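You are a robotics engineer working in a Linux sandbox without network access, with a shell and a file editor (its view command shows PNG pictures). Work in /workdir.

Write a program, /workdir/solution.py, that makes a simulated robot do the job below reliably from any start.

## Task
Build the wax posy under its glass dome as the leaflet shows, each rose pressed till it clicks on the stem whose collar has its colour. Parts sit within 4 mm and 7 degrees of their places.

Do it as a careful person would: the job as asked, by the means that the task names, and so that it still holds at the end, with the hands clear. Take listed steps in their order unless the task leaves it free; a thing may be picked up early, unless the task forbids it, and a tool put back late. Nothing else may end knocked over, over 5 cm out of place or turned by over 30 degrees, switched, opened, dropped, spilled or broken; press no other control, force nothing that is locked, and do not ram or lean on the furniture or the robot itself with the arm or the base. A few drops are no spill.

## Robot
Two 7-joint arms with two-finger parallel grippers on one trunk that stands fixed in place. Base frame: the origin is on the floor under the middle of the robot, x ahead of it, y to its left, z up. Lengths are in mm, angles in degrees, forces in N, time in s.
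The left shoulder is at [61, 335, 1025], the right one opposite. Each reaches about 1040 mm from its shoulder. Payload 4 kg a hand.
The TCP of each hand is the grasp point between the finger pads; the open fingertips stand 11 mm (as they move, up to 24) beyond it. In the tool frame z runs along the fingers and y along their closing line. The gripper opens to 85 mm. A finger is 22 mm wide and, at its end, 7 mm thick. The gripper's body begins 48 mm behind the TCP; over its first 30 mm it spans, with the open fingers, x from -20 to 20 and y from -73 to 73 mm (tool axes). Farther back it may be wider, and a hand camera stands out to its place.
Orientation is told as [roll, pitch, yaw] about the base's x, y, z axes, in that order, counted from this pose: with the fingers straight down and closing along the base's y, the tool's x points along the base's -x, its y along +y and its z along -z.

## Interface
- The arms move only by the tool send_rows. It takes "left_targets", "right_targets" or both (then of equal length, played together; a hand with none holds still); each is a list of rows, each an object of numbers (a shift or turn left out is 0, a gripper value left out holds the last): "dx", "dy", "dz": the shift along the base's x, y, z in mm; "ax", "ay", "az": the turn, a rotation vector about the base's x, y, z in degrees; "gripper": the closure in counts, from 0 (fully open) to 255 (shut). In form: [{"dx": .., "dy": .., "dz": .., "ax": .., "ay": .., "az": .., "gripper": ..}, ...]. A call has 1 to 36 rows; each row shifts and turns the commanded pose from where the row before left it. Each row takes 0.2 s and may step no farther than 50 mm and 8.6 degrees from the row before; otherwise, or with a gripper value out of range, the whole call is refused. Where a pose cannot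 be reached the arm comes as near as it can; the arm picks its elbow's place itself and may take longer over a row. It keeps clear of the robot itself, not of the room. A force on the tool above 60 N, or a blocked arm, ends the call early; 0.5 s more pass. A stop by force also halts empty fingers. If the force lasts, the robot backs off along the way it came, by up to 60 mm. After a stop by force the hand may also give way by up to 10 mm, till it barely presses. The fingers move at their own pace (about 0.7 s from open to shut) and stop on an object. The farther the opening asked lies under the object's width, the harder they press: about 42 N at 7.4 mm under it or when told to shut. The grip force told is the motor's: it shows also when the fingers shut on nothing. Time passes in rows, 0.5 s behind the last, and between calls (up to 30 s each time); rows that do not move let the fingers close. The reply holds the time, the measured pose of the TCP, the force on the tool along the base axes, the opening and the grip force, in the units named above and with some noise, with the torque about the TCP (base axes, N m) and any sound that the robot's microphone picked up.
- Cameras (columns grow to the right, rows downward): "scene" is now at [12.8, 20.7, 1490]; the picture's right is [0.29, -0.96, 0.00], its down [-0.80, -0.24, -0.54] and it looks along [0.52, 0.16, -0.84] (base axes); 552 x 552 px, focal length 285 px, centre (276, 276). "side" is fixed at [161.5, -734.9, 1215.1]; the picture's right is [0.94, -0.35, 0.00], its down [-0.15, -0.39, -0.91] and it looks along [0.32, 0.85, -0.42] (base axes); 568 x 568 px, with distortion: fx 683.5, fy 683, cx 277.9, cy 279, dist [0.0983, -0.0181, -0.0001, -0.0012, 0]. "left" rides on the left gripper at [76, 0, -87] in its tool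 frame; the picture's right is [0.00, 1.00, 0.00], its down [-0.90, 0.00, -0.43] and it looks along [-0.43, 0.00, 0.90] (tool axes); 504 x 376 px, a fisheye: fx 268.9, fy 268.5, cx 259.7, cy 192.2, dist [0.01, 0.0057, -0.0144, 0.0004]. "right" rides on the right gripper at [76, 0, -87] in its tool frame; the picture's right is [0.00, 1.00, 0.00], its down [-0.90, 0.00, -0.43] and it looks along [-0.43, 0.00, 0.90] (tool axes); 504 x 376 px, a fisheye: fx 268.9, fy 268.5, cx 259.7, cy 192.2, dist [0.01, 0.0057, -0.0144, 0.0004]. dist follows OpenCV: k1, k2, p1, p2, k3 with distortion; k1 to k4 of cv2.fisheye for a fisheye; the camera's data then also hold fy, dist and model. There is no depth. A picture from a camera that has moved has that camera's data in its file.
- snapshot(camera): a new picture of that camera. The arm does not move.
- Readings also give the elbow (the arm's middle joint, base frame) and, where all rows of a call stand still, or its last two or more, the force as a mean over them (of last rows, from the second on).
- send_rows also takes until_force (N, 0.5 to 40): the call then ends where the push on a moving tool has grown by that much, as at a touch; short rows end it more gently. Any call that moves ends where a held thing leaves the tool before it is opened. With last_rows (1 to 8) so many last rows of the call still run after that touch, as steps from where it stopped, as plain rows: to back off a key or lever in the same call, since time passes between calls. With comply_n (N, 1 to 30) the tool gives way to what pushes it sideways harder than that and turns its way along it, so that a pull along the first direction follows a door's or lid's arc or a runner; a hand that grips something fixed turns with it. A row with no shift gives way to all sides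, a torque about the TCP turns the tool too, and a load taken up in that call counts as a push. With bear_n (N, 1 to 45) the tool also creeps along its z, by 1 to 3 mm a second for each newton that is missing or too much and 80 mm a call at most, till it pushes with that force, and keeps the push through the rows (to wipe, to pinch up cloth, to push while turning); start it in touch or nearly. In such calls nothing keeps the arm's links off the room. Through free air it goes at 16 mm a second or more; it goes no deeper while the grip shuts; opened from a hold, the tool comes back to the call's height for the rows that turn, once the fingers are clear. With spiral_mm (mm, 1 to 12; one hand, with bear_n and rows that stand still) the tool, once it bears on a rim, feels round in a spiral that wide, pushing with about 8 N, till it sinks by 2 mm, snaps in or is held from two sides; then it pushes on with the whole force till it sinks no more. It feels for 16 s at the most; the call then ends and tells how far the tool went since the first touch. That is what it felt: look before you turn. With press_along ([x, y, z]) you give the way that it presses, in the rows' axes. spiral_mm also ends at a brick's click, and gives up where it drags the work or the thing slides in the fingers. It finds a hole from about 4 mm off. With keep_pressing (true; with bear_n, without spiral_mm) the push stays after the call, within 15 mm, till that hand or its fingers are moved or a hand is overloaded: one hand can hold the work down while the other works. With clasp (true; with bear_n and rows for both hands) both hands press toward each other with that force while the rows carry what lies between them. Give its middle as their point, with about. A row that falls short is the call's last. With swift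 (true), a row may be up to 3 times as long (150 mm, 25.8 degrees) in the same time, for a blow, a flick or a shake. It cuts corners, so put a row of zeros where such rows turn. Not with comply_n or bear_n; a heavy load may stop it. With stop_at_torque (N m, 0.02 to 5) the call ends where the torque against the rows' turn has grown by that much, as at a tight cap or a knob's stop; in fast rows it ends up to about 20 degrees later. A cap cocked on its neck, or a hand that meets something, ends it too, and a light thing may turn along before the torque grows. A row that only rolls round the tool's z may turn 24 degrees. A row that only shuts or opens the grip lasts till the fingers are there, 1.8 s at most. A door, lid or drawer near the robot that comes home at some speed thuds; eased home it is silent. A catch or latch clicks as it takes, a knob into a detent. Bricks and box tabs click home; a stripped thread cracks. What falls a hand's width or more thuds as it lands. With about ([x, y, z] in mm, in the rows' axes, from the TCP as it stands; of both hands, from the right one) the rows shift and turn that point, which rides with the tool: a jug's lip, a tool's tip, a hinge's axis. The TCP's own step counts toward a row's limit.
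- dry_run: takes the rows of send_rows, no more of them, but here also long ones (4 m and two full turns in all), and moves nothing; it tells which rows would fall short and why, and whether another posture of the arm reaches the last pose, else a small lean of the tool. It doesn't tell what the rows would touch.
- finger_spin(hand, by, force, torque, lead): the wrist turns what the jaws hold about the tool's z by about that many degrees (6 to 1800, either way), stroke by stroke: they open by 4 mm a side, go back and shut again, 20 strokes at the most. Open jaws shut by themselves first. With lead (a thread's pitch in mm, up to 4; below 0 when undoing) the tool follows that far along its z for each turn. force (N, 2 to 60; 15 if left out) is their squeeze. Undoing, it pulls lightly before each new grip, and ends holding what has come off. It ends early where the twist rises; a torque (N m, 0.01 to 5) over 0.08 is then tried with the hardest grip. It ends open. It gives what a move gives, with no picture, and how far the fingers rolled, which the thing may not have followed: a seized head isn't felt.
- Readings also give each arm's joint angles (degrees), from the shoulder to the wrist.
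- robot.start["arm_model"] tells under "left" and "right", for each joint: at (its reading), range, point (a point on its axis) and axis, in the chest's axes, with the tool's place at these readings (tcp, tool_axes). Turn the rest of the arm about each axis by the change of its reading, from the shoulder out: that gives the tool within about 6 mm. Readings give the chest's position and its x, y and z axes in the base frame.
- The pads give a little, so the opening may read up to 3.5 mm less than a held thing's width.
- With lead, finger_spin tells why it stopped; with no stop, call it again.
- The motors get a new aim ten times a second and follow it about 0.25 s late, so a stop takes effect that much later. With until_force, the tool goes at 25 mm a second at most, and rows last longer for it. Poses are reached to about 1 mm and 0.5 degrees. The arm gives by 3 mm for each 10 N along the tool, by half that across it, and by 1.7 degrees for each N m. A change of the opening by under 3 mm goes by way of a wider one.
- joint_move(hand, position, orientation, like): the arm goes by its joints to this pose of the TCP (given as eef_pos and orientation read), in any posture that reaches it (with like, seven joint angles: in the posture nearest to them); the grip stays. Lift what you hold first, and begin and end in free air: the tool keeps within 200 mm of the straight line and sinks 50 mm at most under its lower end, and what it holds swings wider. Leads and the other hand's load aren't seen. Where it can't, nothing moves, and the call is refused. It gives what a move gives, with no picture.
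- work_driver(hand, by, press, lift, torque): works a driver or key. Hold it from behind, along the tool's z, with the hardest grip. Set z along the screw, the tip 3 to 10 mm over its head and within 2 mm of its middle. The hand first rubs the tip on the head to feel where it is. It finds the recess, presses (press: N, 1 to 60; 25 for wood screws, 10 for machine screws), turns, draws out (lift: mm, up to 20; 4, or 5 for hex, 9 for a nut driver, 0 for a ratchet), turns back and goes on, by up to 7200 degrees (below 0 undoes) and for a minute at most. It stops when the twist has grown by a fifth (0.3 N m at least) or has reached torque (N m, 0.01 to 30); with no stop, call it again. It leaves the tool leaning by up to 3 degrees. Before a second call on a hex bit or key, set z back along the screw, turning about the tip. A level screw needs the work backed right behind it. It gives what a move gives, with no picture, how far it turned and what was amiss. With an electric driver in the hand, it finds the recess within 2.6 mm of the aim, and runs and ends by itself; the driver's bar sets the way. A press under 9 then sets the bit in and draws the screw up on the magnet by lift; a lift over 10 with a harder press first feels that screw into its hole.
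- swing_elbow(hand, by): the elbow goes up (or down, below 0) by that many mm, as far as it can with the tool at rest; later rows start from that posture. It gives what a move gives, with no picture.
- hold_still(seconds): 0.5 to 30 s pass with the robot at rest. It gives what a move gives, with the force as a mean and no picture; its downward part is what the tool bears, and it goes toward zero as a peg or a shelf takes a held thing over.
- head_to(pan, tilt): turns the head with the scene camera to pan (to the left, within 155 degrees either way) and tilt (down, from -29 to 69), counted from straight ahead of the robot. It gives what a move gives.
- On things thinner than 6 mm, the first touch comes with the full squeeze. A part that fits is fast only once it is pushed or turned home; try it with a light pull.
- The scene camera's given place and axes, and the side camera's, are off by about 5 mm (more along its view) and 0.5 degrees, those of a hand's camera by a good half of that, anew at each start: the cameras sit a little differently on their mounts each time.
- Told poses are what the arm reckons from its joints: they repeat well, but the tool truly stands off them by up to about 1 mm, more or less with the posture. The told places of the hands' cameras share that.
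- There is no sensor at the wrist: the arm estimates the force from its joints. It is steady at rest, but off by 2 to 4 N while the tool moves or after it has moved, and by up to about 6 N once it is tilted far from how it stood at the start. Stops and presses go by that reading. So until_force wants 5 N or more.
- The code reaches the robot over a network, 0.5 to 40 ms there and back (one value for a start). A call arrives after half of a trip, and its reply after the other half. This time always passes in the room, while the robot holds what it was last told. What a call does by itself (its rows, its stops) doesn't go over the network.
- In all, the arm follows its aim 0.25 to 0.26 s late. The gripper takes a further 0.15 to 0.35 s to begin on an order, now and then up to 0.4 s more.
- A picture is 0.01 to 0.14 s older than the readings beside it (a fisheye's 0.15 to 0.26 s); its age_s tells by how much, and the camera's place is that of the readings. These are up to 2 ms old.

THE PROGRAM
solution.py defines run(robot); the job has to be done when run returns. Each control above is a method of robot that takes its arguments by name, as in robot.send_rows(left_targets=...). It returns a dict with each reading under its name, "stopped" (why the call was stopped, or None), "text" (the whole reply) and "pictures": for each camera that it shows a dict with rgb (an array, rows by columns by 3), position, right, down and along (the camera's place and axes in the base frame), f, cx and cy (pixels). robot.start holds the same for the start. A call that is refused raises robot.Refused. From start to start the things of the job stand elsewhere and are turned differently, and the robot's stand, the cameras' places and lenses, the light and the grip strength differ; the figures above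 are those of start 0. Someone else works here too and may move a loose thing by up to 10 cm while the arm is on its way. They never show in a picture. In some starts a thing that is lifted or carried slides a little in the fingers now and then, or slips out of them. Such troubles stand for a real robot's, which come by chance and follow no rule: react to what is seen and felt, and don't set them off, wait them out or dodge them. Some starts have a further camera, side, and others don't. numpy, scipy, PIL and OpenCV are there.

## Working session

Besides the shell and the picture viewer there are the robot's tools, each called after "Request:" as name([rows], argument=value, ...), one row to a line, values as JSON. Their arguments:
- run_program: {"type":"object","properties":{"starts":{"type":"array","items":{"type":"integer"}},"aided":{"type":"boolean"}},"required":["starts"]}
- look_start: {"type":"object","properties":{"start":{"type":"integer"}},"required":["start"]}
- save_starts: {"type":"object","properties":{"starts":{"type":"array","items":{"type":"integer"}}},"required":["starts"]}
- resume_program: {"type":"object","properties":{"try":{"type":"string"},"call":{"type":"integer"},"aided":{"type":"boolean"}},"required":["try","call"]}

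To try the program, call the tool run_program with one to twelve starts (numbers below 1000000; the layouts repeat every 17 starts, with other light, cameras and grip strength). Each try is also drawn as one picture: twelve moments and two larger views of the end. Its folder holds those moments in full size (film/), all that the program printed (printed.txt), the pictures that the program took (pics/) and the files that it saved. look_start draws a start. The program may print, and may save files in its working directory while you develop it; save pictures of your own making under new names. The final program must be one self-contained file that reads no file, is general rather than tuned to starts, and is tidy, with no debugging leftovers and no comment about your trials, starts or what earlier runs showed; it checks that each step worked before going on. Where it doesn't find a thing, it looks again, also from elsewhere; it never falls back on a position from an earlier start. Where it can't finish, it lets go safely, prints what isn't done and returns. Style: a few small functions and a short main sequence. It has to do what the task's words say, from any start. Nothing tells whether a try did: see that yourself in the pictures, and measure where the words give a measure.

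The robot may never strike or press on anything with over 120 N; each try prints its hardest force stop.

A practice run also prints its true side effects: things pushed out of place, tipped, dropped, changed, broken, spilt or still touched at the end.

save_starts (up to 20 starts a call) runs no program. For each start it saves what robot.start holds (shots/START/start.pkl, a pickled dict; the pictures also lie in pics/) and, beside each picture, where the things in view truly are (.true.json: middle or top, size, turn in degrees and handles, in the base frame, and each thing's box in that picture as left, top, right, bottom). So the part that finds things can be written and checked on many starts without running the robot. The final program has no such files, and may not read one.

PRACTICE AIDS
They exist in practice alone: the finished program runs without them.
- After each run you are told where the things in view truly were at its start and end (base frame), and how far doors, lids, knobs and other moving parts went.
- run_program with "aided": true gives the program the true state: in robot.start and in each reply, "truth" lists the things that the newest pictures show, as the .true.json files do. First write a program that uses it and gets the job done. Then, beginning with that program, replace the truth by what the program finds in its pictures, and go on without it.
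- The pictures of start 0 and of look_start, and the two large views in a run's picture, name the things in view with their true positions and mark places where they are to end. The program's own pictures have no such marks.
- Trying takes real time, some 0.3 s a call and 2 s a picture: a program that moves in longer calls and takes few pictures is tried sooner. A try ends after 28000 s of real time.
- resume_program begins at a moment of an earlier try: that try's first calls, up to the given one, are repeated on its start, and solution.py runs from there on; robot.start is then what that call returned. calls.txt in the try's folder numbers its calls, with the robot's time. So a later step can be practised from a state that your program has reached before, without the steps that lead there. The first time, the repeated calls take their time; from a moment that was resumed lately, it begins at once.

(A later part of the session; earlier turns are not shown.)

```bash
cd /workdir; cat src/40_scene.py src/45_map.py
```

```text
# ---------------------------------------------------------------- the parts, and finding them

class Part:
    """A piece of the kit. It is found by the patch of its colour that lies round its mark, and held at its grip."""
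    rests = [(0, 0)]                # tilts in which it comes to rest, each with the height of what it rests on
    turns = [0]                     # headings to try while it stands upright
    odd_rests = []                  # further ways of lying, to try when it is looked at closely
    spins = range(0, 360, 15)       # turns about its axis that change nothing
    leans = (20, 28, 12, 36, 44)    # angles of the hand to its axis, the best first
    pinches = (0,)                  # how far along its axis from the grip it may also be pinched
    bite = 6                        # how far from the fingertips it is held
    depth, leeway = 9, 9            # how far it goes into its seat, and by what angle it may seem to be off there
    press, give = 0, 1.7            # how far past its seat the hand may aim, and how far it may then lag
    least, sure = 0.6, 0.84         # the scores from which it counts as found, and as needing no closer look
    hovers = (90, 45)               # heights over its seat from which to measure first the hold and then the seat
    slack = (2.5, .7, 2.5, 1.5, 4, 2)   # how far it may shift and turn in the fingers, in the tool's axes

    def __init__(self, name, shape, colour, mark, radius, grip=None, width=0):
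        self.name, self.shape, self.colour, self.radius, self.width = name, shape, colour, radius, width
        self.mark, self.grip = np.array(mark, float), np.array(grip or mark, float)
        self.corners = np.vstack([piece.corners for piece in shape if piece.colour != 'cover'])
        self.held_shape = self.seated_shape = shape
        self.pose, self.support, self.done, self.doubtful = None, None, False, False
        self.score, self.failures, self.laid_at = 0, [], []

    def placed(self, R, spot, floor):
        """The pose in which the part, turned by R, touches a floor of that height with its mark over the spot."""
        return pose(R, np.r_[spot[:2] - (R @ self.mark)[:2], floor - (self.corners @ R[2]).min()])

    def resting(self, tilt, turn, spot, floor):
        return self.placed(rot(z=turn) @ rot(x=-tilt), spot, floor)

    @cached_property
    def lyings(self):
        return [(tilt, pose(rot(x=-tilt) @ rot(z=spin))) for tilt, floor in self.rests if not floor for spin in self.spins]

    def seats(self):
        return [seat @ pose(rot(z=spin)) for seat in self.places() for spin in self.spins]

    def is_seated(self):
        return any(np.linalg.norm(apply(self.pose - seat, self.mark)) < 5
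                   and np.linalg.norm(rotvec((inverse(seat) @ self.pose)[:3, :3])) < self.leeway for seat in self.seats())

    def has_its_colour(self, T, views):
        return True

    def refresh(self, views):
        """Measures the part anew where it stands; tells whether it is still there."""
        T, share = fit(self.seated_shape, self.pose, views, self.play)
        if share > 0.3:
            self.pose = T
        return share > 0.3


class Base(Part):
    play = (4, 4, 2, 0.1, 0.1, 0)

    def __init__(self):
        super().__init__('base', BASE_SHAPE, 'walnut', (0, 0, 18), 68)


class Holder(Part):
    turns, spins, leans = range(0, 120, 20), (0, 120, 240), (0, 12, 20, -12, 28)
    odd_rests, hovers, leeway = [(0, 10), (0, 27)], (60, 35), 5
    play = (4, 4, 2, 0.3, 0.3, 3)

    def __init__(self, base):
        super().__init__('holder', holder_shape(False), 'green', (0, 0, 8), 46, (0, 0, 27), 16)
        self.support, self.seated_shape = base, holder_shape(True)

    def places(self):
        return [pose(p=self.support.pose[:3, 3] + 18 * UP)]

    def place(self, circle, direction):
        """The floor of the socket that lies in this direction from the middle."""
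        turn = wrap(heading(self.pose[:3, 0]), 120) + direction
        return pose(rot(z=turn - 90), self.pose[:3, 3] + circle * toward(turn) + 6 * UP)


class Leaf(Part):
    rests = [(73, 0), (73, 10), (-115, 0), (-115, 10)]
    odd_rests = list(product((55, 73, 90, -80, -110), (2, 8, 14, 22, 32)))
    turns, spins, leans, depth = range(0, 360, 20), (0,), (28, 36, 20, 44, 14, 56), 11
    pinches, slack, play = (0, -8, -17, 5, -26), (2.5, .7, 2.5, 4.5, 4, 6), (1, 1, 1.5, 4, 3, 4)

    def __init__(self, holder, leaves):
        super().__init__('leaf', leaf_shape(), 'leaf', (0, 3, 33), 10, (0, 3, 34), 22.8)
        self.support, self.leaves = holder, leaves

    def places(self):
        slots = [self.support.place(SLOT_CIRCLE, direction) for direction in SLOTS]
        filled = [leaf.pose[:3, 3] for leaf in self.leaves if leaf.done]
        return [slot for slot in slots if all(np.linalg.norm(slot[:3, 3] - foot) > 20 for foot in filled)]


class Stem(Part):
    rests = [(0, 10), (87, 0), (87, 10)]
    odd_rests = list(product((50, 70, 90, 110), (2, 10, 22, 32)))
    least, sure = 0.38, 0.5
    slack, play = (.8, .7, 2.5, 1.5, 4, 2), (0.7, 0.7, 1, 3, 3, 0)

    def __init__(self, holder, colour):
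        self.length, self.direction = STEMS[colour]
        super().__init__(colour + ' stem', stem_shape(colour, self.length, 12), WAX[colour], (0, 0, self.length - 12),
                         4.5, width=9.6)
        self.depth, self.pinches = 26 if self.direction is None else 13, range(0, 8 - self.length, -10)
        self.support, self.hovers = holder, (min(150, 2.2 * self.length), self.depth + 30)
        self.held_shape, self.seated_shape = stem_shape(colour, self.length), stem_shape(colour, self.length, self.depth)

    def places(self):
        return [self.support.place(0, 0) if self.direction is None else self.support.place(SOCKET_CIRCLE, self.direction)]

    def has_its_colour(self, T, views):
        """Red and pink collars differ only in how deep their colour is."""
        return (presence(self, T, views, 'deep rosy') > 0.3 * presence(self, T, views)) == self.name.startswith('red')

    def refresh(self, views):
        holder_seen = self.support.refresh(views)
        self.pose = pose(self.pose[:3, :3], self.places()[0][:3, 3])
        return super().refresh(views) or holder_seen


class Rose(Part):
    rests = [(0, 0), (0, 10), (60, 0), (60, 10)]
    odd_rests = list(product((30, 60, 100, 180), (0, 12, 22, 32)))
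    bite, depth, hovers, press, give = 10, 8, (60, 36), 9, 6
    play = (2, 2, 1.5, 2, 2, 0)

    def __init__(self, stem, colour):
        super().__init__(colour + ' rose', rose_shape(colour), colour, (0, 0, 23), 18, (0, 0, 25), 38)
        self.support = stem

    def places(self):
        return [pose(p=apply(self.support.pose, self.support.length * UP) - self.depth * UP)]


class Dome(Part):
    leans, bite, hovers = (0, 12, 20, -12, 28), 11, (150, 22)
    play = (3, 3, 3, 1, 1, 0)

    def __init__(self, base):
        super().__init__('dome', DOME_SHAPE, 'yellow', (0, 0, 174), 11, (0, 0, 176), 22)
        self.support = base

    def places(self):
        return [pose(p=self.support.pose[:3, 3] + 17.5 * UP)]


def presence(part, T, views, colour=None):
    """How much of the patch round a part's mark shows this colour, or else its own."""
    mark, shares = apply(T, part.mark), []
    for view in views:
        size = part.radius * view.focal[0] / np.linalg.norm(mark - view.eye[:3, 3])
        pixels = view.pixels(mark) + size * lathe((0.5, 0), (0.85, 0), count=16)[:, :2]
        shares += list(view.sample(view.masks[colour or part.colour], pixels)[view.sample(view.free, pixels) > 0.9])
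    return np.mean(shares) if shares else 0.


def patches(part, views, heights, allowed):
    """Places, the likeliest first, at which all views show a patch of the part's colour and size."""
    spots = []
    for view in views:
        mask = cv2.morphologyEx(view.masks[part.colour], cv2.MORPH_CLOSE, np.ones((3, 3)))
        depth = cv2.GaussianBlur(cv2.distanceTransform(mask, cv2.DIST_L2, 5), (0, 0), 1.5)
        peaks = np.argwhere((depth == cv2.dilate(depth, np.ones((7, 7)))) & (depth * view.free > 0.07 * part.radius))
        spots += [view.at_height(peaks[:, ::-1], z) for z in heights]
    spots = np.vstack(spots)
    spots, best = spots[allowed(spots)][:30000], []
    if not len(spots):
        return best
    votes, voters = 0, 0.5
    for view in views:
        pixels = view.pixels(spots)
        size = part.radius * view.focal[0] / np.linalg.norm(spots - view.eye[:3, 3], axis=1)
        inner, outer = (view.sample(view.masks[part.colour], pixels[:, None] + size[:, None, None] * ring[:, :2]).mean(1)
                        for ring in (lathe((0.3, 0), (0.7, 0), count=8), lathe((1.6, 0), count=16)))
        free = view.sample(view.free, pixels)
        votes, voters = votes + free * (inner - outer), voters + free
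    score = votes / voters
    while score.max() > min(0.35, 0.017 * part.radius) and len(best) < 10:
        best.append(spots[score.argmax()])
        score[np.linalg.norm((spots - best[-1])[:, :2], axis=1) < max(part.radius, 12)] = 0
    return best


Match = namedtuple('Match', 'score pose usual')


def settle(part, guess, views, usual=True):
    """Fits a part that lies about: at the height and tilt of the guess or, unless it lies as usual, in any way."""
    mark, upright = apply(guess, part.mark), guess[2, 2] > 0.99
    turn = 0 if upright and len(part.turns) == 1 else 10
    reach = min(12, 2600 / min(np.linalg.norm(view.eye[:3, 3] - mark) for view in views))
    spread = [4, 4, 0, 0, 0, turn] if usual else [4, 4, 3, 6, 6, turn]
    T, share = fit(part.shape, guess, views, spread, pose(p=mark), reach)
    floating = max(0, abs(apply(T, part.mark)[2] - mark[2]) - 5)
    return Match(0.6 * overlap(part.shape, T, views) + 0.4 * share + 0.03 * usual + 0.03 * upright - 0.03 * floating, T, usual)


def improve(part, match, views):
    """Tries a part that lies in an odd way rolled and tipped in all ways, for as long as that helps."""
    middle = part.corners.mean(0)
    for _ in range(3):
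        centre, across = apply(match.pose, middle), unit(np.cross(match.pose[:3, 2] + [1e-3, 0, 0], UP))
        turns = [rot(*tip * across) @ match.pose[:3, :3] @ rot(z=roll) for tip in (0, -20, 20, -40, 40)
                 for roll in range(0, 360, 30 * len(part.spins))]
        guesses = [pose(R, centre - R @ middle + up * UP) for R in turns for up in (0, -5, 5)]
        guesses = best_first((overlap(part.shape, T, views), T) for T in guesses)[:8]
        better = best_first(settle(part, T, views, False) for _, T in guesses)[0]
        if better.score < match.score + 0.01:
            break
        match = better
    return match


def telling(views, spot):
    """Up to four views that show the spot from close by and from different sides."""
    ways = {view: view.eye[:3, 3] - spot for view in views if view.sees(spot[None])[0]}
    chosen = sorted(ways, key=lambda view: np.linalg.norm(ways[view]))[:1]
    while len(chosen) < min(4, len(ways)):
        chosen.append(max(ways, key=lambda view: min(angle(ways[view], ways[other]) for other in chosen)
                          / np.linalg.norm(ways[view]) ** 3))
    return chosen


def recognise(part, views, table, allowed, rests):
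    """What may be the part in these views, lying in one of these ways or nearly so; the best match first."""
    heights = [apply(part.resting(tilt, 0, UP, table + floor), part.mark)[2] for tilt, floor in rests]
    found = []
    for spot in patches(part, views, heights, allowed):
        near, guesses = telling(views, spot), []
        for (tilt, floor), height in zip(rests, heights):
            if abs(height - spot[2]) < 13 and near:
                centre = near[0].at_height(near[0].pixels(spot), height)
                turns = range(0, 360, 20) if tilt else part.turns
                poses = [part.resting(tilt, turn, centre, table + floor) for turn in turns]
                scores = np.array([overlap(part.shape, T, near) for T in poses])
                peaks = (scores >= np.roll(scores, 1)) & (scores >= np.roll(scores, -1)) | (tilt == 0)
                guesses += [Match(scores[i], poses[i], (tilt, floor) in part.rests) for i in np.flatnonzero(peaks)]
        guesses = best_first(guesses)[:max(6, len(rests) // 2)]
        if guesses and guesses[0].score > max([0.1] + [0.45 * score for score, *_ in found]):
            matches = best_first(settle(part, guess.pose, near) for guess in guesses if guess.usual)
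            matches += [settle(part, match.pose, near) for match in matches[:1]]
            if not matches or matches[-1].score < 0.9:
                matches += [settle(part, guess.pose, near, False) for guess in guesses]
            found += [(match.score, match, near) for match in best_first(matches)[:1]
                      if part.has_its_colour(match.pose, near)]
    found = best_first(found)
    if found and found[0][0] < part.sure and len(rests) > len(part.rests):
        return best_first(improve(part, match, near) for _, match, near in found[:2])
    return [match for _, match, _ in found]


# ---------------------------------------------------------------- the table and what stands on it

CELL = 2
GRID = np.dstack(np.meshgrid(np.arange(100., 1000, CELL), np.arange(-600., 800, CELL), [0.], indexing='ij'))[..., :3]


def disc(radius):
    return cv2.getStructuringElement(cv2.MORPH_ELLIPSE, (2 * round(radius / CELL) + 1,) * 2)


def opened(mask, radius):
    return cv2.morphologyEx(np.uint8(mask), cv2.MORPH_OPEN, disc(radius))


def cells(points):
    index = np.clip(np.round((points[..., :2] - GRID[0, 0, :2]) / CELL), 0, np.array(GRID.shape[:2]) - 1).astype(int)
    return index[..., 0], index[..., 1]


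def distances(point):
    return np.linalg.norm((GRID - point)[..., :2], axis=2)


def blobs(mask):
    """The connected areas of a mask, the largest first."""
    _, labels, stats, _ = cv2.connectedComponentsWithStats(np.uint8(mask))
    return [labels == i for i in 1 + np.argsort(-stats[1:, cv2.CC_STAT_AREA])]


def from_above(views, colour, z):
    """For each cell of the grid, how many views show that colour there at that height, and how many see it."""
    shown, seen = 0, 0
    for view in views:
        pixels = view.pixels(GRID + z * UP)
        free = view.sample(view.free, pixels) > 0.9
        shown, seen = shown + free * view.sample(view.masks[colour], pixels), seen + free
    return shown, seen


def emboss(relief, shape, T):
    """Raises a map of heights to the top of a shape."""
    layer = np.zeros_like(relief)
    slices = []
    for piece in shape:
        corners = apply(T, piece.corners)
        slices += [(level, corners[corners[:, 2] > level - 1]) for level in np.unique(np.ceil(corners[:, 2]))]
    for level, corners in best_first(slices)[::-1]:
        cv2.fillConvexPoly(layer, cv2.convexHull(np.int32(np.c_[cells(corners)[::-1]])), float(level))
    np.maximum(relief, layer, out=relief)


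def find_rest(blob, views, height):
    """Shape and pose of the wooden rest that best explains an area of the map."""
    corners = cv2.boxPoints(cv2.minAreaRect(np.float32(GRID[blob, :2])))
    short, long = sorted((corners[1] - corners[0], corners[2] - corners[1]), key=np.linalg.norm)
    guess = pose(rot(z=heading(long) + 90), [*corners.mean(0), height])
    near = sorted(views, key=lambda view: np.linalg.norm(view.eye[:3, 3] - guess[:3, 3]))[:4]
    fits = [(shape, *fit(shape[:1], guess @ pose(p=[0, slide, 0]), near, [4, 8, 1, 0, 0, 3]))
            for shape in (REST_SHAPES[:1] if np.linalg.norm(short) > 70 else REST_SHAPES[1:]) for slide in (-12, 0, 12)]
    return best_first((share + overlap(shape[:1], T, near), shape, T) for shape, T, share in fits)[0][1:]


def find_leaflet(blob):
    """For each cell, how far it lies behind the foot of the leaflet whose shadow in the map is the blob."""
    columns = np.flatnonzero(blob.any(0))
    y, front = GRID[0, columns, 1], GRID[blob[:, columns].argmax(0), 0, 0]
    slope, start = siegelslopes(front, y)
    behind = GRID[..., 0] - start - slope * GRID[..., 1] + 6
    ends = GRID[blob & (abs(behind - 60) < 30), 1]
    return np.where(abs(GRID[..., 1] - (ends.min() + ends.max()) / 2) < np.ptp(ends) / 2 + 4, behind, -1)


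class Table:
    """Maps of what stays put: the table's top, the rests, the leaflet, the wall and other people's things."""

    def __init__(self, views, base):
        self.height = base[2, 3]
        self.bare = blobs(opened(from_above(views, 'table', self.height)[0] > 0.9, 4))[0]
        top = cv2.fillConvexPoly(np.zeros_like(self.bare, np.uint8), cv2.convexHull(cv2.findNonZero(np.uint8(self.bare))), 1)
        shown, seen = from_above(views, 'wood', self.height + 9)
        wood = cv2.morphologyEx(opened((shown > 0.45 * seen + 0.5) * top, 3), cv2.MORPH_CLOSE, np.ones((1, 21)))
        self.taken = (top > 0) & ~self.bare & (wood == 0) & (distances(base[:3, 3]) > 80)
        behind = find_leaflet(blobs(opened(self.taken, 25))[0])
        self.taken &= behind < 0
        self.top = (cv2.dilate(top, disc(14)) > 0) & (behind < 14)
        self.relief = np.float32(self.height + np.clip(behind / np.tan(np.radians(12)), 0, 300))
        self.relief[GRID[..., 0] > GRID[top > 0, 0].max() - 4] = 2000
        for blob in blobs(wood):
            if blob.sum() * CELL ** 2 > 2500:
                emboss(self.relief, *find_rest(blob, views, self.height))

    def holds(self, points):
        return self.top[cells(points)]

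    def add_strangers(self, parts):
        """Whatever large thing is no part of the kit is given a wide berth."""
        for part in parts:
            if part.pose is not None:
                self.taken &= distances(part.pose[:3, 3]) > 50 + np.ptp(part.corners[:, 0]) / 2
        self.relief = np.maximum(self.relief, opened(self.taken, 16) * np.float32(self.height + 140))
```

```bash
cd /workdir; cat src/50_plan.py
```

```text
# ---------------------------------------------------------------- planning

# Sideways and upward, for the fingers, their links and the rest of the arm: first the ample ones, then the least.
MARGINS = ((2, 0.8), (4, 3), (10, 8), (0, 0.3), (2, 1), (4, 4))
NOTHING, FOREARM = np.zeros((0, 3)), lathe((45, -35), (0, -55), count=8)
STEEPEST = 60    # how far a hand may lean close over the table
Plan = namedtuple('Plan', 'cost arm part hand opening direct')


def shell(low, high, step):
    points = box(*(np.linspace(a, b, round((b - a) / step) + 2) for a, b in zip(low, high)))
    return points[((points == low) | (points == high)).any(1)]


def strip(width, *corners):
    """Points on a bent strip that runs through corners given as (y, z)."""
    line = np.vstack([np.linspace(a, b, 6) for a, b in zip(corners, corners[1:])])
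    return np.array([(x, y, z) for x in np.linspace(-width / 2, width / 2, 5) for y, z in line])


@cache
def hand_points(opening):
    """Points on the hand and the wrist, in the tool's frame, and for each the margin that it needs."""
    y, z = opening / 2, fingertip(opening)
    finger = np.vstack([*(PAD_FACE + [0, y + depth, z] for depth in (0, 3.3, 6.6)), shell(*finger_boxes(opening)[1], 5)])
    links = np.vstack([strip(28, (y + 14, z - 35), (y + 31, z - 46), (61 + 0.3 * y, -60 - 0.56 * y), (38, -92)),
                       strip(39, (y + 13, z - 39), (y + 2, z - 39), (0, -46)), strip(39, (y + 13, z - 39), (38, -75))])
    rest = np.vstack([lathe(*((38 if z > -150 else 50, z) for z in range(-78, -380, -14)), count=18),
                      shell((-56, -38, -122), (-30, 38, -79), 14), shell((37, -46, -160), (72, 46, -135), 14),
                      shell((38, -13, -113), (96, 13, -80), 14)])
    return (np.vstack([finger, mirrored(finger, 1), links, mirrored(links, 1), rest]),
            np.repeat([0, 1, 2], [2 * len(finger), 2 * len(links), len(rest)]))


def detours(arm, start, goal):
    """Level ways from over the start to over the goal: straight on, or bent round whatever may stand between."""
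    for z in [max(start[2, 3], goal[2, 3])] + [goal[2, 3] + 50] * int(start[2, 3] > goal[2, 3] + 100):
        first, last = (moved(T, (z - T[2, 3]) * UP) for T in (start, goal))
        middle = arm.path(start, [last], 1e9, 1e9, least=2)[0]
        middle = moved(middle, [100, 0, z - middle[2, 3]])
        leave, come = (moved(T, [-100, -60 * T[1, 2], 0]) for T in (first, last))
        for via in ([], [come], [leave], [middle], [leave, come]):
            yield [first, *via, last]


class Room:
    """The height of everything but the part that is being handled."""

    def __init__(self, world, without=None):
        self.world, self.spots = world, {}
        self.relief = world.table.relief.copy() if world.table else np.zeros(GRID.shape[:2], np.float32)
        for part in world.parts:
            if part is not without and part.pose is not None:
                emboss(self.relief, part.shape, part.pose)
        self.grown = np.array([cv2.dilate(self.relief, disc(aside)) + up for aside, up in MARGINS])

    def gap(self, arm, T, *openings, tight=False, load=None):
        """How far the arm could sink from this pose. With a load, given as points, all margins are wide."""
        points, levels = map(np.concatenate, zip(*(hand_points(round(opening)) for opening in openings)))
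        wrist = arm.shoulder + arm.span(T)
        forearm = np.linspace(wrist, (wrist + arm.top_elbow(T)) / 2 - 40 * UP, 6)[:, None] + FOREARM
        points = np.vstack([apply(T, points if load is None else np.vstack([points, load])), *forearm])
        levels = np.r_[levels, [2] * (len(points) - len(levels))] + 3 * tight if load is None else 2
        return (points[:, 2] - self.grown[(levels, *cells(points))]).min()

    def spacious(self, arm, T):
        """The nearest pose within easy reach at which the open hand has room."""
        options = [moved(T, [ahead, 0, 0]) for ahead in range(-120, 100, 20)]
        options = [moved(option, max(0, 5 - self.gap(arm, option, 85, load=NOTHING)) * UP) for option in options]
        return min(options, key=lambda option: np.linalg.norm(option - T) + 2000 * max(0, arm.strain(option) - 0.95))

    def route(self, arm, start, goal, opening, load=NOTHING):
        """Waypoints up, across and down to the goal, as low as is safe, and the highest strain on the way."""
        def gap(T):
            if min(np.linalg.norm((T - end)[:2, 3]) for end in (start, goal)) > 15:
                return self.gap(arm, T, opening, load=load)
            room = self.gap(arm, T, opening, tight=True)
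            return room if room > -300 else 0    # no rise helps a hand that stands beside the wall

        ways = []
        for way in detours(arm, start, goal):
            across = [T for T in arm.path(start, way, 12, 3) if abs(T[2, 3] - way[0][2, 3]) < 0.01]
            rise = np.clip(4 - min(map(gap, across)), 0, 300)
            strain = max(arm.strain(moved(T, rise * UP)) for T in across[::-3]) + (rise == 300)
            strain -= max(0, arm.strain(start) - 1)
            score = -rise - 30 * (len(way) - 2) - 2000 * max(0, strain - 1)
            ways.append((score, [moved(T, rise * UP) for T in way] + [goal], strain))
            if score > -90:
                break
        return best_first(ways)[0][1:]


def direct_grasps(part, T):
    """Cost, pose and opening of hands that hold the part, lying at T, in a way that suits its seat."""
    upright = T[2, 2] > 0.9
    for side in range(0, 360, 15) if upright and len(part.spins) > 1 else (90, -90):
        for rank, lean in enumerate(part.leans):
            R = T[:3, :3] @ hand_turn(side, -lean)
            for extra, pad in [(0, (0, 0, -part.bite)), (1, (-4.6, 0, -6))][:1 if upright else 2]:
                if R[2, 2] < -0.47 and (upright or R[2, 2] > -0.9):
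                    hand = pose(R, apply(T, part.grip) - R @ (pad + fingertip(part.width) * UP))
                    for room in (13, 8):
                        yield min(rank, 3) + rank / 4 + extra + 3 * (room < 10), hand, part.width + room


def rough_grasps(part, T):
    """The same for hands that pinch it anywhere, just well enough to lay it down in a better way."""
    corners, ups = apply(T, part.corners), np.array([T[:3, :3] @ lying[2, :3] for tilt, lying in part.lyings if tilt >= 0])
    for yaw, pitch, roll in product(range(0, 360, 15), (0, 15, -15, 30, -30, 45, -45, 60), (0, 12, -12)):
        R = hand_turn(yaw, pitch) @ rot(x=roll)
        skew = np.degrees(np.arcsin(abs(R[:, 1] @ T[:3, 2])))
        cost = skew / 5 + abs(pitch) / 20 + abs(roll) / 5 + max(0, angle(ups, -R[:, 2]).min() - STEEPEST) / 6
        for rank, along in enumerate(part.pinches):
            centre = apply(T, part.grip + along * UP)
            local = (corners - centre) @ R
            local = local[(abs(local[:, 0]) < 11) & (local[:, 2] < 12)]
            if len(local) and np.ptp(local[:, 1]) < 60:
                low, high = local[:, 1].min(), local[:, 1].max()
                left, right = (local[abs(local[:, 1] - side) < 1.5].mean(0) for side in (low, high))
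                hand = pose(R, centre - R @ [-4.6 * np.sign(pitch), -(low + high) / 2, fingertip(high - low) - 6])
                hand[2, 3] += min(left @ R[2], right @ R[2])
                for room in (12, 7):
                    yield cost + rank + 3 * (room < 10), hand, high - low + room


def seatings(room, arm, part, hold, start):
    """Numbers of the seats that the arm can serve with the part held so, and the hand there; the best first."""
    options = []
    for number, seat in enumerate(part.seats()):
        hand = seat @ inverse(hold)
        strain = max(arm.strain(hand), arm.strain(moved(hand, part.hovers[0] * UP)))
        gap = room.gap(arm, hand, part.width, part.width + 9) if strain < 1 else -1
        if gap > 0:
            turn = abs(arm.course(hand)[3] - arm.course(start)[3])
            outside = hand[:2, 0] @ (seat[:2, 3] - part.support.pose[:2, 3]) / SOCKET_CIRCLE
            options.append((-4 * strain ** 4 - turn / 120 - outside + min(gap, 6) / 2, number, hand))
    return best_first(options)


def clearance(mask):
    return CELL * cv2.distanceTransform(np.uint8(mask), cv2.DIST_L2, 5)


def free_spots(room, part, near):
    """Spots on the bare table with room for the part and a hand, each with all headings; the best first."""
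    table = room.world.table
    free = clearance(table.bare & (room.relief <= table.height + 1))
    airy = clearance(table.top & (room.relief < table.height + 50))
    size = np.ptp(part.corners[:, 0]) / 2 + 30
    merit = np.minimum(free, size + 20) / 10 + np.minimum(airy, 120) / 40 - distances(near) / 150
    merit -= sum(3 * (distances(spot) < 60) for spot in part.laid_at)
    spots = [(merit[cells(spot)], spot) for spot in GRID[::15, ::15][free[::15, ::15] > size]]
    return product([spot for _, spot in best_first(spots)[:80]], range(0, 360, 30))


def handy_spots(room, part, tilt, near):
    """Those spots and headings at which the part, lying at this tilt, is easy to take again."""
    lying = part.resting(tilt, 0, UP, 0)
    grasps, lowest, count = (rough_grasps, 0, 1) if tilt < 0 else (direct_grasps, -3, 24)
    grasps = ((hand, opening) for _, hand, opening in sorted(grasps(part, lying), key=itemgetter(0))
              if apply(hand, hand_points(round(opening))[0])[:, 2].min() > lowest)
    onward = [(arm, inverse(lying) @ hand, opening) for hand, opening in islice(grasps, count)
              for arm in room.world.arms if tilt < 0 or seatings(room, arm, part, inverse(hand) @ lying, arm.pose)]
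    for spot, turn in free_spots(room, part, near):
        T = part.resting(tilt, turn, spot, room.world.table.height + 4)
        if any(arm.strain(T @ grasp) < 0.88 and room.gap(arm, T @ grasp, opening + 14) > 0
               for arm, grasp, opening in onward):
            yield spot, turn


def lay_downs(room, arm, part, hold, opening, near, urgent=False):
    """Hands that lay the part on such a spot. One that lay on its back is stood on end, so that it topples over."""
    options = [(angle(lying[2, :3] @ hold[:3, :3].T, -UP), tilt, lying) for tilt, lying in part.lyings]
    upright = [(lean, tilt, lying) for lean, tilt, lying in options if tilt >= 0 and lean < STEEPEST + 70]
    lean, tilt, lying = min(upright or options, key=itemgetter(0))
    back = -(lying @ inverse(hold))[:3, 2]
    held = rot(*rotvec(swing(back, UP)) * (1 - STEEPEST / max(STEEPEST, lean))) @ lying[:3, :3]
    if tilt not in room.spots:
        room.spots[tilt] = list(islice(handy_spots(room, part, tilt, near), 150))
    for spot, turn in chain(room.spots[tilt], free_spots(room, part, near) if urgent or lean > 90 else []):
        hand = part.placed(rot(z=turn) @ held, spot, room.world.table.height + 1) @ inverse(hold)
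        gap = room.gap(arm, hand, opening, opening + 14, tight=True) if arm.strain(hand) < 0.92 else -99
        if gap > -12:
            yield moved(hand, max(0, -gap) * UP)


def fitting(room, part, grasps):
    """Those of the grasps for which there is room, raised a little where the fingers need it."""
    for (cost, hand, opening), arm in product(grasps, room.world.arms):
        strain = arm.strain(hand)
        rise = max(0, -room.gap(arm, hand, opening, opening - 10, tight=True)) if strain < 1 else 99
        if rise < 4.5:
            hand = moved(hand, rise * UP)
            crowded = np.clip(-room.gap(arm, hand, opening), 0, 6)
            turn = abs(arm.course(hand)[3] - arm.course(arm.pose)[3])
            failures = sum(np.linalg.norm((hand - other) * [20, 20, 20, 1]) < 10 for other in part.failures)
            cost += 4 * strain ** 4 + turn / 200 + 1.5 * (arm is not room.world.busy) + (rise ** 2 + crowded) / 2
            yield cost + 4 * failures, arm, hand, opening


def plans(world, part, direct):
    """Ways to take the part, roughly the best first, for which there is also a way to put it down."""
    room = Room(world, part)
    grasps = sorted((direct_grasps if direct else rough_grasps)(part, part.pose), key=itemgetter(0))
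    for cost, arm, hand, opening in sorted(fitting(room, part, grasps), key=itemgetter(0))[:80]:
        hold = inverse(hand) @ part.pose
        if direct:
            goals = [goal for *_, goal in seatings(room, arm, part, hold, hand)]
        else:
            goals = lay_downs(room, arm, part, hold, opening - 7, hand[:3, 3])
        for goal in islice(goals, 2):
            there, strain = room.route(arm, arm.pose, moved(hand, 70 * UP), opening)
            onward, more = room.route(arm, hand, moved(goal, 45 * UP), opening - 7, apply(hold, part.corners))
            if max(strain, more) < 1.1:
                yield Plan(cost, arm, part, hand, opening, direct), there + [hand] + onward + [goal]
```

```bash
cd /workdir; cat src/60_job.py; cat dev/hook.py
```

```text
# ---------------------------------------------------------------- looking round

class World:
    def __init__(self, robot):
        self.arms = [Arm(robot, 'left'), Arm(robot, 'right')]
        self.busy = self.table = None
        self.base, leaves = Base(), []
        self.holder = holder = Holder(self.base)
        leaves += [Leaf(holder, leaves) for _ in SLOTS]
        stems = [Stem(holder, colour) for colour in STEMS]
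        self.steps = [[holder], leaves, *([part] for part in stems + [*map(Rose, stems, STEMS), Dome(self.base)])]
        self.parts = [self.base] + sum(self.steps, [])


def travel(world, arm, goal):
    load = apply(arm.hold, arm.part.corners) if arm.part else NOTHING
    way, _ = Room(world, arm.part).route(arm, arm.pose, goal, arm.opening, load)
    arm.go(*way, step=25 if arm.part else 40)
    arm.raise_elbow()


def use(world, arm):
    """Clears the air over the table for this arm, or of both arms."""
    if world.busy:
        world.busy.unwind()
    if world.busy not in (None, arm):
        travel(world, world.busy, world.busy.parking)
    world.busy = arm


def look_from(world, arm, spot, pitch=0, opening=85):
    """A picture from over the table, with the camera as nearly on the robot's side as the wrist allows."""
    use(world, arm)
    yaw = heading(arm.span(pose(hand_turn(0, pitch), spot))) + 25 * arm.sign
    travel(world, arm, Room(world).spacious(arm, pose(hand_turn(yaw if yaw * arm.sign > 0 else 0, pitch), spot)))
    arm.grip(opening)
    return arm.look()


def find_base(world):
    for y in (50, 250, -100):
        views = [look_from(world, world.arms[0], [350, y, 1050], -10)]
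        found = best_first(match for height in range(640, 860, 20)
                           for match in recognise(world.base, views, height, lambda spots: spots[:, 0] < 800, Base.rests))
        if found and found[0].score > world.base.least:
            world.base.pose, world.base.done = found[0].pose, True
            return
    if not world.base.done:
        raise Mishap('the base is nowhere to be seen')


def sweep(world, back):
    """Pictures of the whole kit from both hands, with the fingers opened differently in each."""
    views = []
    for arm, offsets in zip(world.arms, ((325, 275, 155, 105), (25, -25, -125, -175, -275, -325))):
        for i, (offset, opening) in enumerate(zip(offsets, (85, 60, 40, 25, 10, 85))):
            steep = i % 4 in (0, 3)
            spot = world.base.pose[:3, 3] + [-back - 20 * steep, offset, 260]
            views.append(look_from(world, arm, spot, 0 if steep else -20, opening))
    return views


def all_rests(world, part):
    """Every way in which the part may lie, also in or on its seat."""
    seats = part.places()[:1] if part.support.done else []
    return part.rests + part.odd_rests + [(0, seat[2, 3] + up - world.table.height) for seat in seats for up in (0, 8)]


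def find(world, part, views, rests, near=lambda spots: True):
    """Notes where the views show the part, leaving out the places of the other parts of its colour."""
    def allowed(spots):
        free = world.table.holds(spots) & near(spots)
        for other in world.parts:
            if other.pose is not None and other.colour == part.colour and other.width >= part.width:
                free &= np.linalg.norm(spots - apply(other.pose, other.mark), axis=1) > 20
        return free

    part.pose = None
    for match in recognise(part, views, world.table.height, allowed, rests):
        if match.score > part.least and allowed(apply(match.pose, [part.mark]))[0]:
            part.score, part.pose = match.score, match.pose
            part.doubtful = not match.usual or match.score < part.sure
            return True
    return False


def survey(world):
    """Finds every loose part; looks again from other places while one is missing."""
    if not world.holder.done:
        find_base(world)
    loose, views = [part for part in world.parts[1:] if not part.done], []
    for back in (50, 130, 10):
        views += sweep(world, back)
        if world.table is None:
            for arm in world.arms:
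                calibrate(arm, [view for view in views if view.arm is arm])
        if not world.holder.done:
            for reach in (16, 8):
                world.base.pose = fit(BASE_SHAPE, world.base.pose, views, [9, 9, 9, 0, 0, 0], reach=reach)[0]
        world.table = Table(views, world.base.pose)
        for part in loose:
            part.pose = None
        for part in loose:
            find(world, part, views, part.rests) or find(world, part, views, all_rests(world, part))
        world.table.add_strangers(world.parts)
        if all(part.pose is not None for part in loose):
            return


def inspect(world, part):
    """Looks for the part from three sides, close over the place where it was last seen."""
    mark = apply(part.pose, part.mark)
    arm = min(world.arms, key=lambda arm: abs(arm.shoulder[1] - mark[1]) - 200 * (arm is world.busy))
    views = [look_from(world, arm, np.maximum(mark + offset, [290, -999, 0]))
             for offset in ([-30, 65, 105], [-90, 0, 105], [-30, -65, 105])]
    for reach in (25, 150):
        if find(world, part, views, all_rests(world, part), lambda spots: np.linalg.norm(spots - mark, axis=1) < reach):
            part.doubtful, part.done = False, part.support.done and part.is_seated()
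            return


# ---------------------------------------------------------------- taking a part

def choose(world, parts):
    """The best way to take one of these parts that the arm can really go."""
    for direct in (True, False):
        ways = merge(*(plans(world, part, direct) for part in parts), key=lambda way: way[0].cost)
        for plan, waypoints in islice(ways, 25):
            use(world, plan.arm)
            if plan.arm.reaches(waypoints):
                return plan
    raise Mishap(f'there is no way to take the {parts[0].name}')


def still_there(part, view):
    """Measures the part once more, unless the hand hides it; tells whether it lies as it was thought to."""
    if view.sees(apply(part.pose, part.corners)).mean() < 0.5:
        return True
    score, T, _ = settle(part, part.pose, [view])
    if score > 0.55 * part.score:
        part.pose = T
    return part.pose is T


def take(world, plan):
    """Looks at the part twice on the way down and grips it; tells whether it is held."""
    arm, part = plan.arm, plan.part
    local, part.doubtful = inverse(part.pose) @ plan.hand, True
    arm.grip(min(arm.opening, plan.opening))
    travel(world, arm, moved(plan.hand, 70 * UP))
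    arm.grip(plan.opening)
    for height in (35, 0):
        if not still_there(part, arm.look()):
            return False
        if np.linalg.norm((part.pose @ local - plan.hand)[:3, 3]) > 5:
            part.doubtful = False
            return False
        if arm.touch(moved(part.pose @ local, height * UP)) > 4:
            arm.rise(70)
            return False
    hold = inverse(arm.pose) @ part.pose
    arm.grip(0)
    if abs(arm.opening - part.width) < 3.5 or not plan.direct and arm.opening > 3:
        arm.part, arm.hold, arm.held_at, part.pose = part, hold, arm.opening, None
    else:
        let_go(arm, plan.opening, 70)
    return arm.part is part


def let_go(arm, opening, rise):
    arm.part = None
    arm.grip(opening)
    arm.rise(rise)


# ---------------------------------------------------------------- putting it in its seat

PROBES = ((0, 0), (0, 0), (2, 0), (-2, 0), (0, 2), (0, -2), (3.5, 0), (-3.5, 0))


def measure_hold(arm, view):
    """Corrects how the part sits between the fingers, where it may have slid or turned."""
    part = arm.part
    pivot = pose(p=apply(arm.hold, part.grip))
    step = 260 / np.linalg.norm(part.corners - part.grip, axis=1).max()
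    fits = []
    for n in range(-4, 5):
        guess = pivot @ pose(rot(y=n * step)) @ inverse(pivot) @ arm.hold
        T, share = fit(part.held_shape, guess, [view], part.slack, pivot, in_hand=True)
        fits.append((share - 0.015 * abs(n), T))
    share, T = best_first(fits)[0]
    if share > 0.45:
        arm.hold = T


def has_slid(arm, view):
    part = arm.part
    grip = apply(arm.hold, part.grip)
    T, share = fit(part.seated_shape, arm.hold, [view], part.slack, pose(p=grip), in_hand=True)
    return share > 0.3 and np.linalg.norm(apply(T, part.grip) - grip) > 2


def aim(arm, number):
    """Measures the hold from high up, against the table, and the seat from close by; returns the hand's goal."""
    part = arm.part
    for height in part.hovers:
        for _ in range(3):
            arm.go(moved(part.seats()[number] @ inverse(arm.hold), height * UP), step=20)
            view, before = arm.look(), arm.hold
            if not part.support.refresh([view]):
                raise Mishap(f'the {part.support.name} is not where it was')
            if height == part.hovers[0]:
                measure_hold(arm, view)
            if angle(before[:3, 2], arm.hold[:3, 2]) < 3:
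                break
    return part.seats()[number] @ inverse(arm.hold)


def feel_down(arm, part, hand):
    """Lowers the hand in small steps until it is held up or the part clicks; returns how far over its goal it stays."""
    arm.heard, level = '', arm.pose[2, 3]
    while level > hand[2, 3] - part.press and arm.pose[2, 3] - level < part.give and 'snap' not in arm.heard:
        arm.send([{'dz': -2.5}])
        level -= 2.5
    reached = arm.pose[2, 3]
    arm.send([{'dz': 0.8 * max(0, reached - level)}])
    return reached - hand[2, 3]


def insert(arm, hand):
    """Tells whether the part went home. A rose that is on its stem but has not clicked is let settle and pressed again."""
    part = arm.part
    arm.go(moved(hand, (part.depth + 9) * UP), moved(hand, (part.depth + 3) * UP), step=20)
    entered = feel_down(arm, part, hand) < part.depth - 4.5
    for _ in range(2):
        if entered and part.press and 'snap' not in arm.heard:
            arm.grip(part.width + 9)
            arm.go(moved(hand, 2 * UP))
            arm.grip(0)
            feel_down(arm, part, hand)
    if part.press:
        return 'snap' in arm.heard
    return entered and not (isinstance(part, Stem) and has_slid(arm, arm.look()))


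def put(world, arm):
    """Carries the held part to its seat, sets it in and checks that it stands there."""
    use(world, arm)
    part, room = arm.part, Room(world)
    for _, number, hand in seatings(room, arm, part, arm.hold, arm.pose)[:6]:
        way, _ = room.route(arm, arm.pose, moved(hand, part.hovers[0] * UP), arm.opening, apply(arm.hold, part.corners))
        if arm.reaches(way + [hand]):
            break
    else:
        raise Mishap(f'the {part.name} cannot be brought to its seat')
    travel(world, arm, way[-1])
    for probe in PROBES:
        hand = aim(arm, number)
        if insert(arm, moved(hand, rot(z=heading(hand[:3, 0])) @ [*probe, 0])):
            break
        arm.rise(part.depth + 10)
    else:
        raise Mishap(f'the {part.name} does not go in')
    part.pose = part.seats()[number]
    let_go(arm, part.width + 9, 40)
    views = [arm.look()]
    part.done = part.refresh(views) and presence(part, part.pose, views) > 0.3 and part.is_seated()
    if not part.done:
        raise Mishap(f'the {part.name} is not in its seat')


def lay_down(world, arm):
    """Lays the held part on a free spot of the table."""
    use(world, arm)
    part, room = arm.part, Room(world)
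    for hand in islice(lay_downs(room, arm, part, arm.hold, arm.opening, arm.pose[:3, 3], urgent=True), 30):
        way, strain = room.route(arm, arm.pose, moved(hand, 25 * UP), arm.opening, apply(arm.hold, part.corners))
        if strain < 1.1 and arm.reaches(way + [hand]):
            travel(world, arm, way[-1])
            feel_down(arm, part, moved(hand, part.press * UP))
            break
    part.pose = arm.pose @ arm.hold
    part.laid_at.append(apply(part.pose, part.mark))
    let_go(arm, arm.opening + 12, 70)


# ---------------------------------------------------------------- the job

def recover(world):
    """Frees the hand after a mishap and looks round again."""
    arm = world.busy
    if arm.part and arm.opening > arm.held_at - 5:
        lay_down(world, arm)
    else:
        let_go(arm, arm.opening + 5, 40)
    survey(world)


def install_one(world, parts):
    for part in parts:
        if part.pose is not None and (part.doubtful or part.is_seated()):
            inspect(world, part)
        if part.done:
            return
    found = [part for part in parts if part.pose is not None]
    if not found:
        raise Mishap(f'the {parts[0].name} is not found')
    plan = choose(world, found)
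    if take(world, plan):
        (put if plan.direct else lay_down)(world, plan.arm)
    else:
        plan.part.failures.append(plan.hand)


def install(world, parts):
    """Brings these parts to their seats, starting over after each mishap; tells whether all are there."""
    confused = False
    for _ in range(10 * len(parts)):
        try:
            if confused:
                recover(world)
            confused = False
            install_one(world, [part for part in parts if not part.done])
        except Mishap as mishap:
            print(f'Starting over, as {mishap}.')
            confused = True
        if all(part.done for part in parts):
            return True
    return False


def run(robot):
    world = World(robot)
    try:
        for arm in (*world.arms, None):
            use(world, arm)
        survey(world)
        all(install(world, parts) for parts in world.steps)
        use(world, None)
    except Mishap as mishap:
        print(f'Giving up, as {mishap}.')
    missing = [part.name for part in world.parts[1:] if not part.done]
    print('Not done: ' + ', '.join(missing) if missing else 'The posy stands under its dome.')


# ======================================================== development hooks
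import pickle, sys, time, traceback, inspect as inspect_
MAX_MISHAPS, MAX_T, STOP_AT = 7, 2400, None
_run = run
def run(robot):
    LOG, F, S = [], open('trace.txt', 'w'), dict(t=0., truth=[], W=None, n=0)
    np.set_printoptions(suppress=True, linewidth=220, precision=1)
    G = globals()
    def note(*a): print('%6.1f' % S['t'], *a, file=F, flush=True)
    def six(T): return np.r_[T[:3, 3], rotvec(T[:3, :3])]
    def where(): return '<'.join([f.function for f in inspect_.stack(0)[2:9] if f.function not in ('w', 'run', '<genexpr>', '<lambda>')][:3])
    NAMES = {'base': 'walnut base', 'holder': 'green stem holder', 'leaf': 'wax leaf', 'dome': 'glass dome', 'yellow stem': 'short stem', 'red stem': 'medium stem', 'pink stem': 'long stem', 'white stem': 'tall stem', **{c + ' rose': c + ' wax rose' for c in STEMS}}
    def err(part, T):
        if T is None: return 'None'
        c = apply(T, (0, 6, 24) if part.name == 'leaf' else (0, 0, part.corners[:, 2].max() / 2))
        s = 'at %s tilt %.0f' % (c, angle(T[:3, 2], UP)) + (' yaw %.0f' % heading(T[:3, 0]) if part.name in ('leaf', 'holder') else '')
        tr = [t for t in S['truth'] if t['name'] == NAMES[part.name]]
        if tr:
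            t = min(tr, key=lambda t: np.linalg.norm(c - t['centre'])); s += ' ERR %s true tilt %s yaw %s' % (c - t['centre'], t['tilt'], t['yaw'])
        return s
    class Spy:
        Refused, start = robot.Refused, robot.start
        def __getattr__(self, name):
            def call(**k):
                if S['t'] > MAX_T or S['n'] > MAX_MISHAPS: raise KeyboardInterrupt
                try: r = getattr(robot, name)(**k)
                except robot.Refused as e: note('   REFUSED', name, str(e)[:400], str(k)[:200]); raise
                if name == 'joint_move': note('   joint_move', r['text'][:200].replace('\n', ' | '))
                S['t'] = r.get('clock', S['t'])
                if r.get('truth') is not None and name == 'snapshot': S['truth'] = r['truth']
                if name == 'snapshot': S['pic'] = r['pictures'][k['camera']]
                if name == 'dry_run' and 'every row is in reach' not in r['text']: note('   dry', r['text'][:300].replace('\n', ' | '))
                if name == 'send_rows':
                    x = {a: b for a, b in r.items() if not a.startswith(('left_', 'right_', 'chest', 'head', 'stops so far', 'left joints', 'right joints')) and a not in ('clock', 'text', 'pictures', 'truth') and b}
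                    if x: note('   reply', str(x)[:400])
                    S['last'] = r
                    for a, b in k.items():
                        if a.endswith('_targets') and b == [{'dz': -2.5}]: S.setdefault('z', []).append((r[a[:-7] + 'eef_pos'][2], r[a[:-7] + 'ft_force'][2]))
                if name == 'swing_elbow': note('   elbow', round(k['by']))
                return r
            return call
    def wrap_(owner, name, after, before=None):
        f = getattr(owner, name) if owner else G[name]
        def w(*a, **k):
            pre = before(*a, **k) if before else None
            t0 = time.process_time(); r = f(*a, **k); S['cpu'] = time.process_time() - t0; after(r, pre, *a, **k); return r
        setattr(owner, name, w) if owner else G.__setitem__(name, w)
    def looked(v, pre, arm):
        v.n = len(LOG); W = S['W']
        LOG.append(dict(tag=where(), cam=arm.side, pic=S['pic'], pose=arm.pose, opening=arm.opening, truth=S['truth'], mount=arm.mount, t=S['t'], table=arm.table_colour,
                        part=arm.part and W.parts.index(arm.part), hold=arm.hold, poses=[p.pose for p in W.parts], done=[p.done for p in W.parts]))
        if 'sweep' not in where() or arm.joints[1] < 5: note('  look', v.n, where(), arm.course(arm.pose), 'j', np.int32(arm.joints))
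    wrap_(Arm, 'look', looked)
    wrap_(World, '__init__', lambda r, p, w, *a: S.__setitem__('W', w))
    def surveyed(r, p, W):
        S['truth'] = [t for l in LOG[-10:] for t in l['truth']]
        note('SURVEY table %.1f' % W.table.height, 'mounts', [six(a.mount) for a in W.arms], 'cpu %.0f' % S['cpu'])
        for q in W.parts:
            if not q.done: note('    ', q.name, '%.2f' % q.score, 'ODD' if q.doubtful else '', err(q, q.pose))
    wrap_(None, 'survey', surveyed)
    def dump(W, parts):
        S['k'] = S.get('k', 0) + 1
        import gzip
        pickle.dump(dict(table=W.table.__dict__, poses=[p.pose for p in W.parts], done=[p.done for p in W.parts], arms=[a.pose for a in W.arms], joints=[a.joints for a in W.arms], busy=W.arms.index(W.busy), truth=S['truth']), gzip.open('choose%d.pkl' % S['k'], 'wb', 1))
        if parts[0].name == STOP_AT: raise KeyboardInterrupt
    wrap_(None, 'choose', lambda *a: None, dump)
    wrap_(None, 'choose', lambda p, _, W, parts: note('PLAN', S['k'], p.part.name, p.arm.side, 'direct' if p.direct else 'ROUGH', 'cost %.1f' % p.cost, p.arm.course(p.hand), 'open %.0f' % p.opening, 'lean %.0f' % angle(-p.hand[:3, 2], p.part.pose[:3, 2]), 'cpu %.1f' % S['cpu']))
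    wrap_(None, 'settle', lambda r, p, *a, **k: S.__setitem__('score', r[0]))
    wrap_(None, 'still_there', lambda r, pre, part, view: note('  still', r, 'score %.2f/%.2f' % (S['score'], part.score), 'moved', apply(part.pose, part.mark) - apply(pre, part.mark), err(part, part.pose)), lambda part, view: part.pose)
    wrap_(None, 'inspect', lambda r, pre, W, part: note('INSPECT', part.name, 'score %.2f' % part.score, err(part, part.pose), 'cpu %.0f' % S['cpu']))
    wrap_(None, 'has_slid', lambda r, pre, arm, view: note('  slid', r, 'share %.2f' % S['shares'][-1], apply(S['T'], arm.part.grip) - apply(arm.hold, arm.part.grip), rotvec(S['T'][:3, :3] @ arm.hold[:3, :3].T), err(arm.part, view.hand @ arm.hold)))
    wrap_(None, 'take', lambda r, p, W, plan: note('  take', r, 'opening', plan.arm.opening, 'F', S['last'].get(plan.arm.side + '_ft_force')))
    def fitted_(r, p, *a, **k): S.setdefault('shares', []).append(r[1]); S['shares'] = S['shares'][-9:]; S['T'] = r[0]
    wrap_(None, 'fit', fitted_)
    wrap_(None, 'measure_hold', lambda r, pre, arm, view: note('  hold', 'share %.2f' % max(S['shares']), 'moved', apply(arm.hold, arm.part.grip) - apply(pre, arm.part.grip), rotvec(arm.hold[:3, :3] @ pre[:3, :3].T), err(arm.part, view.hand @ arm.hold)), lambda arm, view: arm.hold)
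    wrap_(Part, 'refresh', lambda r, pre, part, views: note('  refresh', part.name, 'share %.2f' % S['shares'][-1], 'presence %.2f' % presence(part, part.pose, views), 'moved', part.pose[:3, 3] - pre[:3, 3], err(part, part.pose)), lambda part, views: part.pose)
    wrap_(None, 'feel_down', lambda r, pre, arm, part, hand: note('  feel left %.1f of %d' % (r, part.depth), 'xy', arm.pose[:2, 3] - hand[:2, 3], arm.heard, 'steps', -np.diff([pre] + [z for z, f in S['z']]), 'Fz', np.int32([f for z, f in S['z']][-3:])), lambda arm, *a: S.__setitem__('z', []) or arm.pose[2, 3])
    wrap_(Arm, 'touch', lambda r, pre, arm, T: r > 1.5 and note('  touch left %.1f' % r))
    wrap_(None, 'lay_down', lambda r, pre, W, arm: note('  laid down', arm.course(arm.pose)))
    wrap_(Mishap, '__init__', lambda r, p, e, text: S.__setitem__('n', S['n'] + 1) or note('MISHAP', text, where(), S['W'].busy and (S['W'].busy.course(S['W'].busy.pose), np.int32(S['W'].busy.joints))))
    try:
        _run(Spy())
    except KeyboardInterrupt:
        print('ABORTED')
    except Exception:
        note(traceback.format_exc()); print(traceback.format_exc()[-600:])
    finally:
        print('t=%.0f' % S['t']); pickle.dump(LOG, open('log.pkl', 'wb'))
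```

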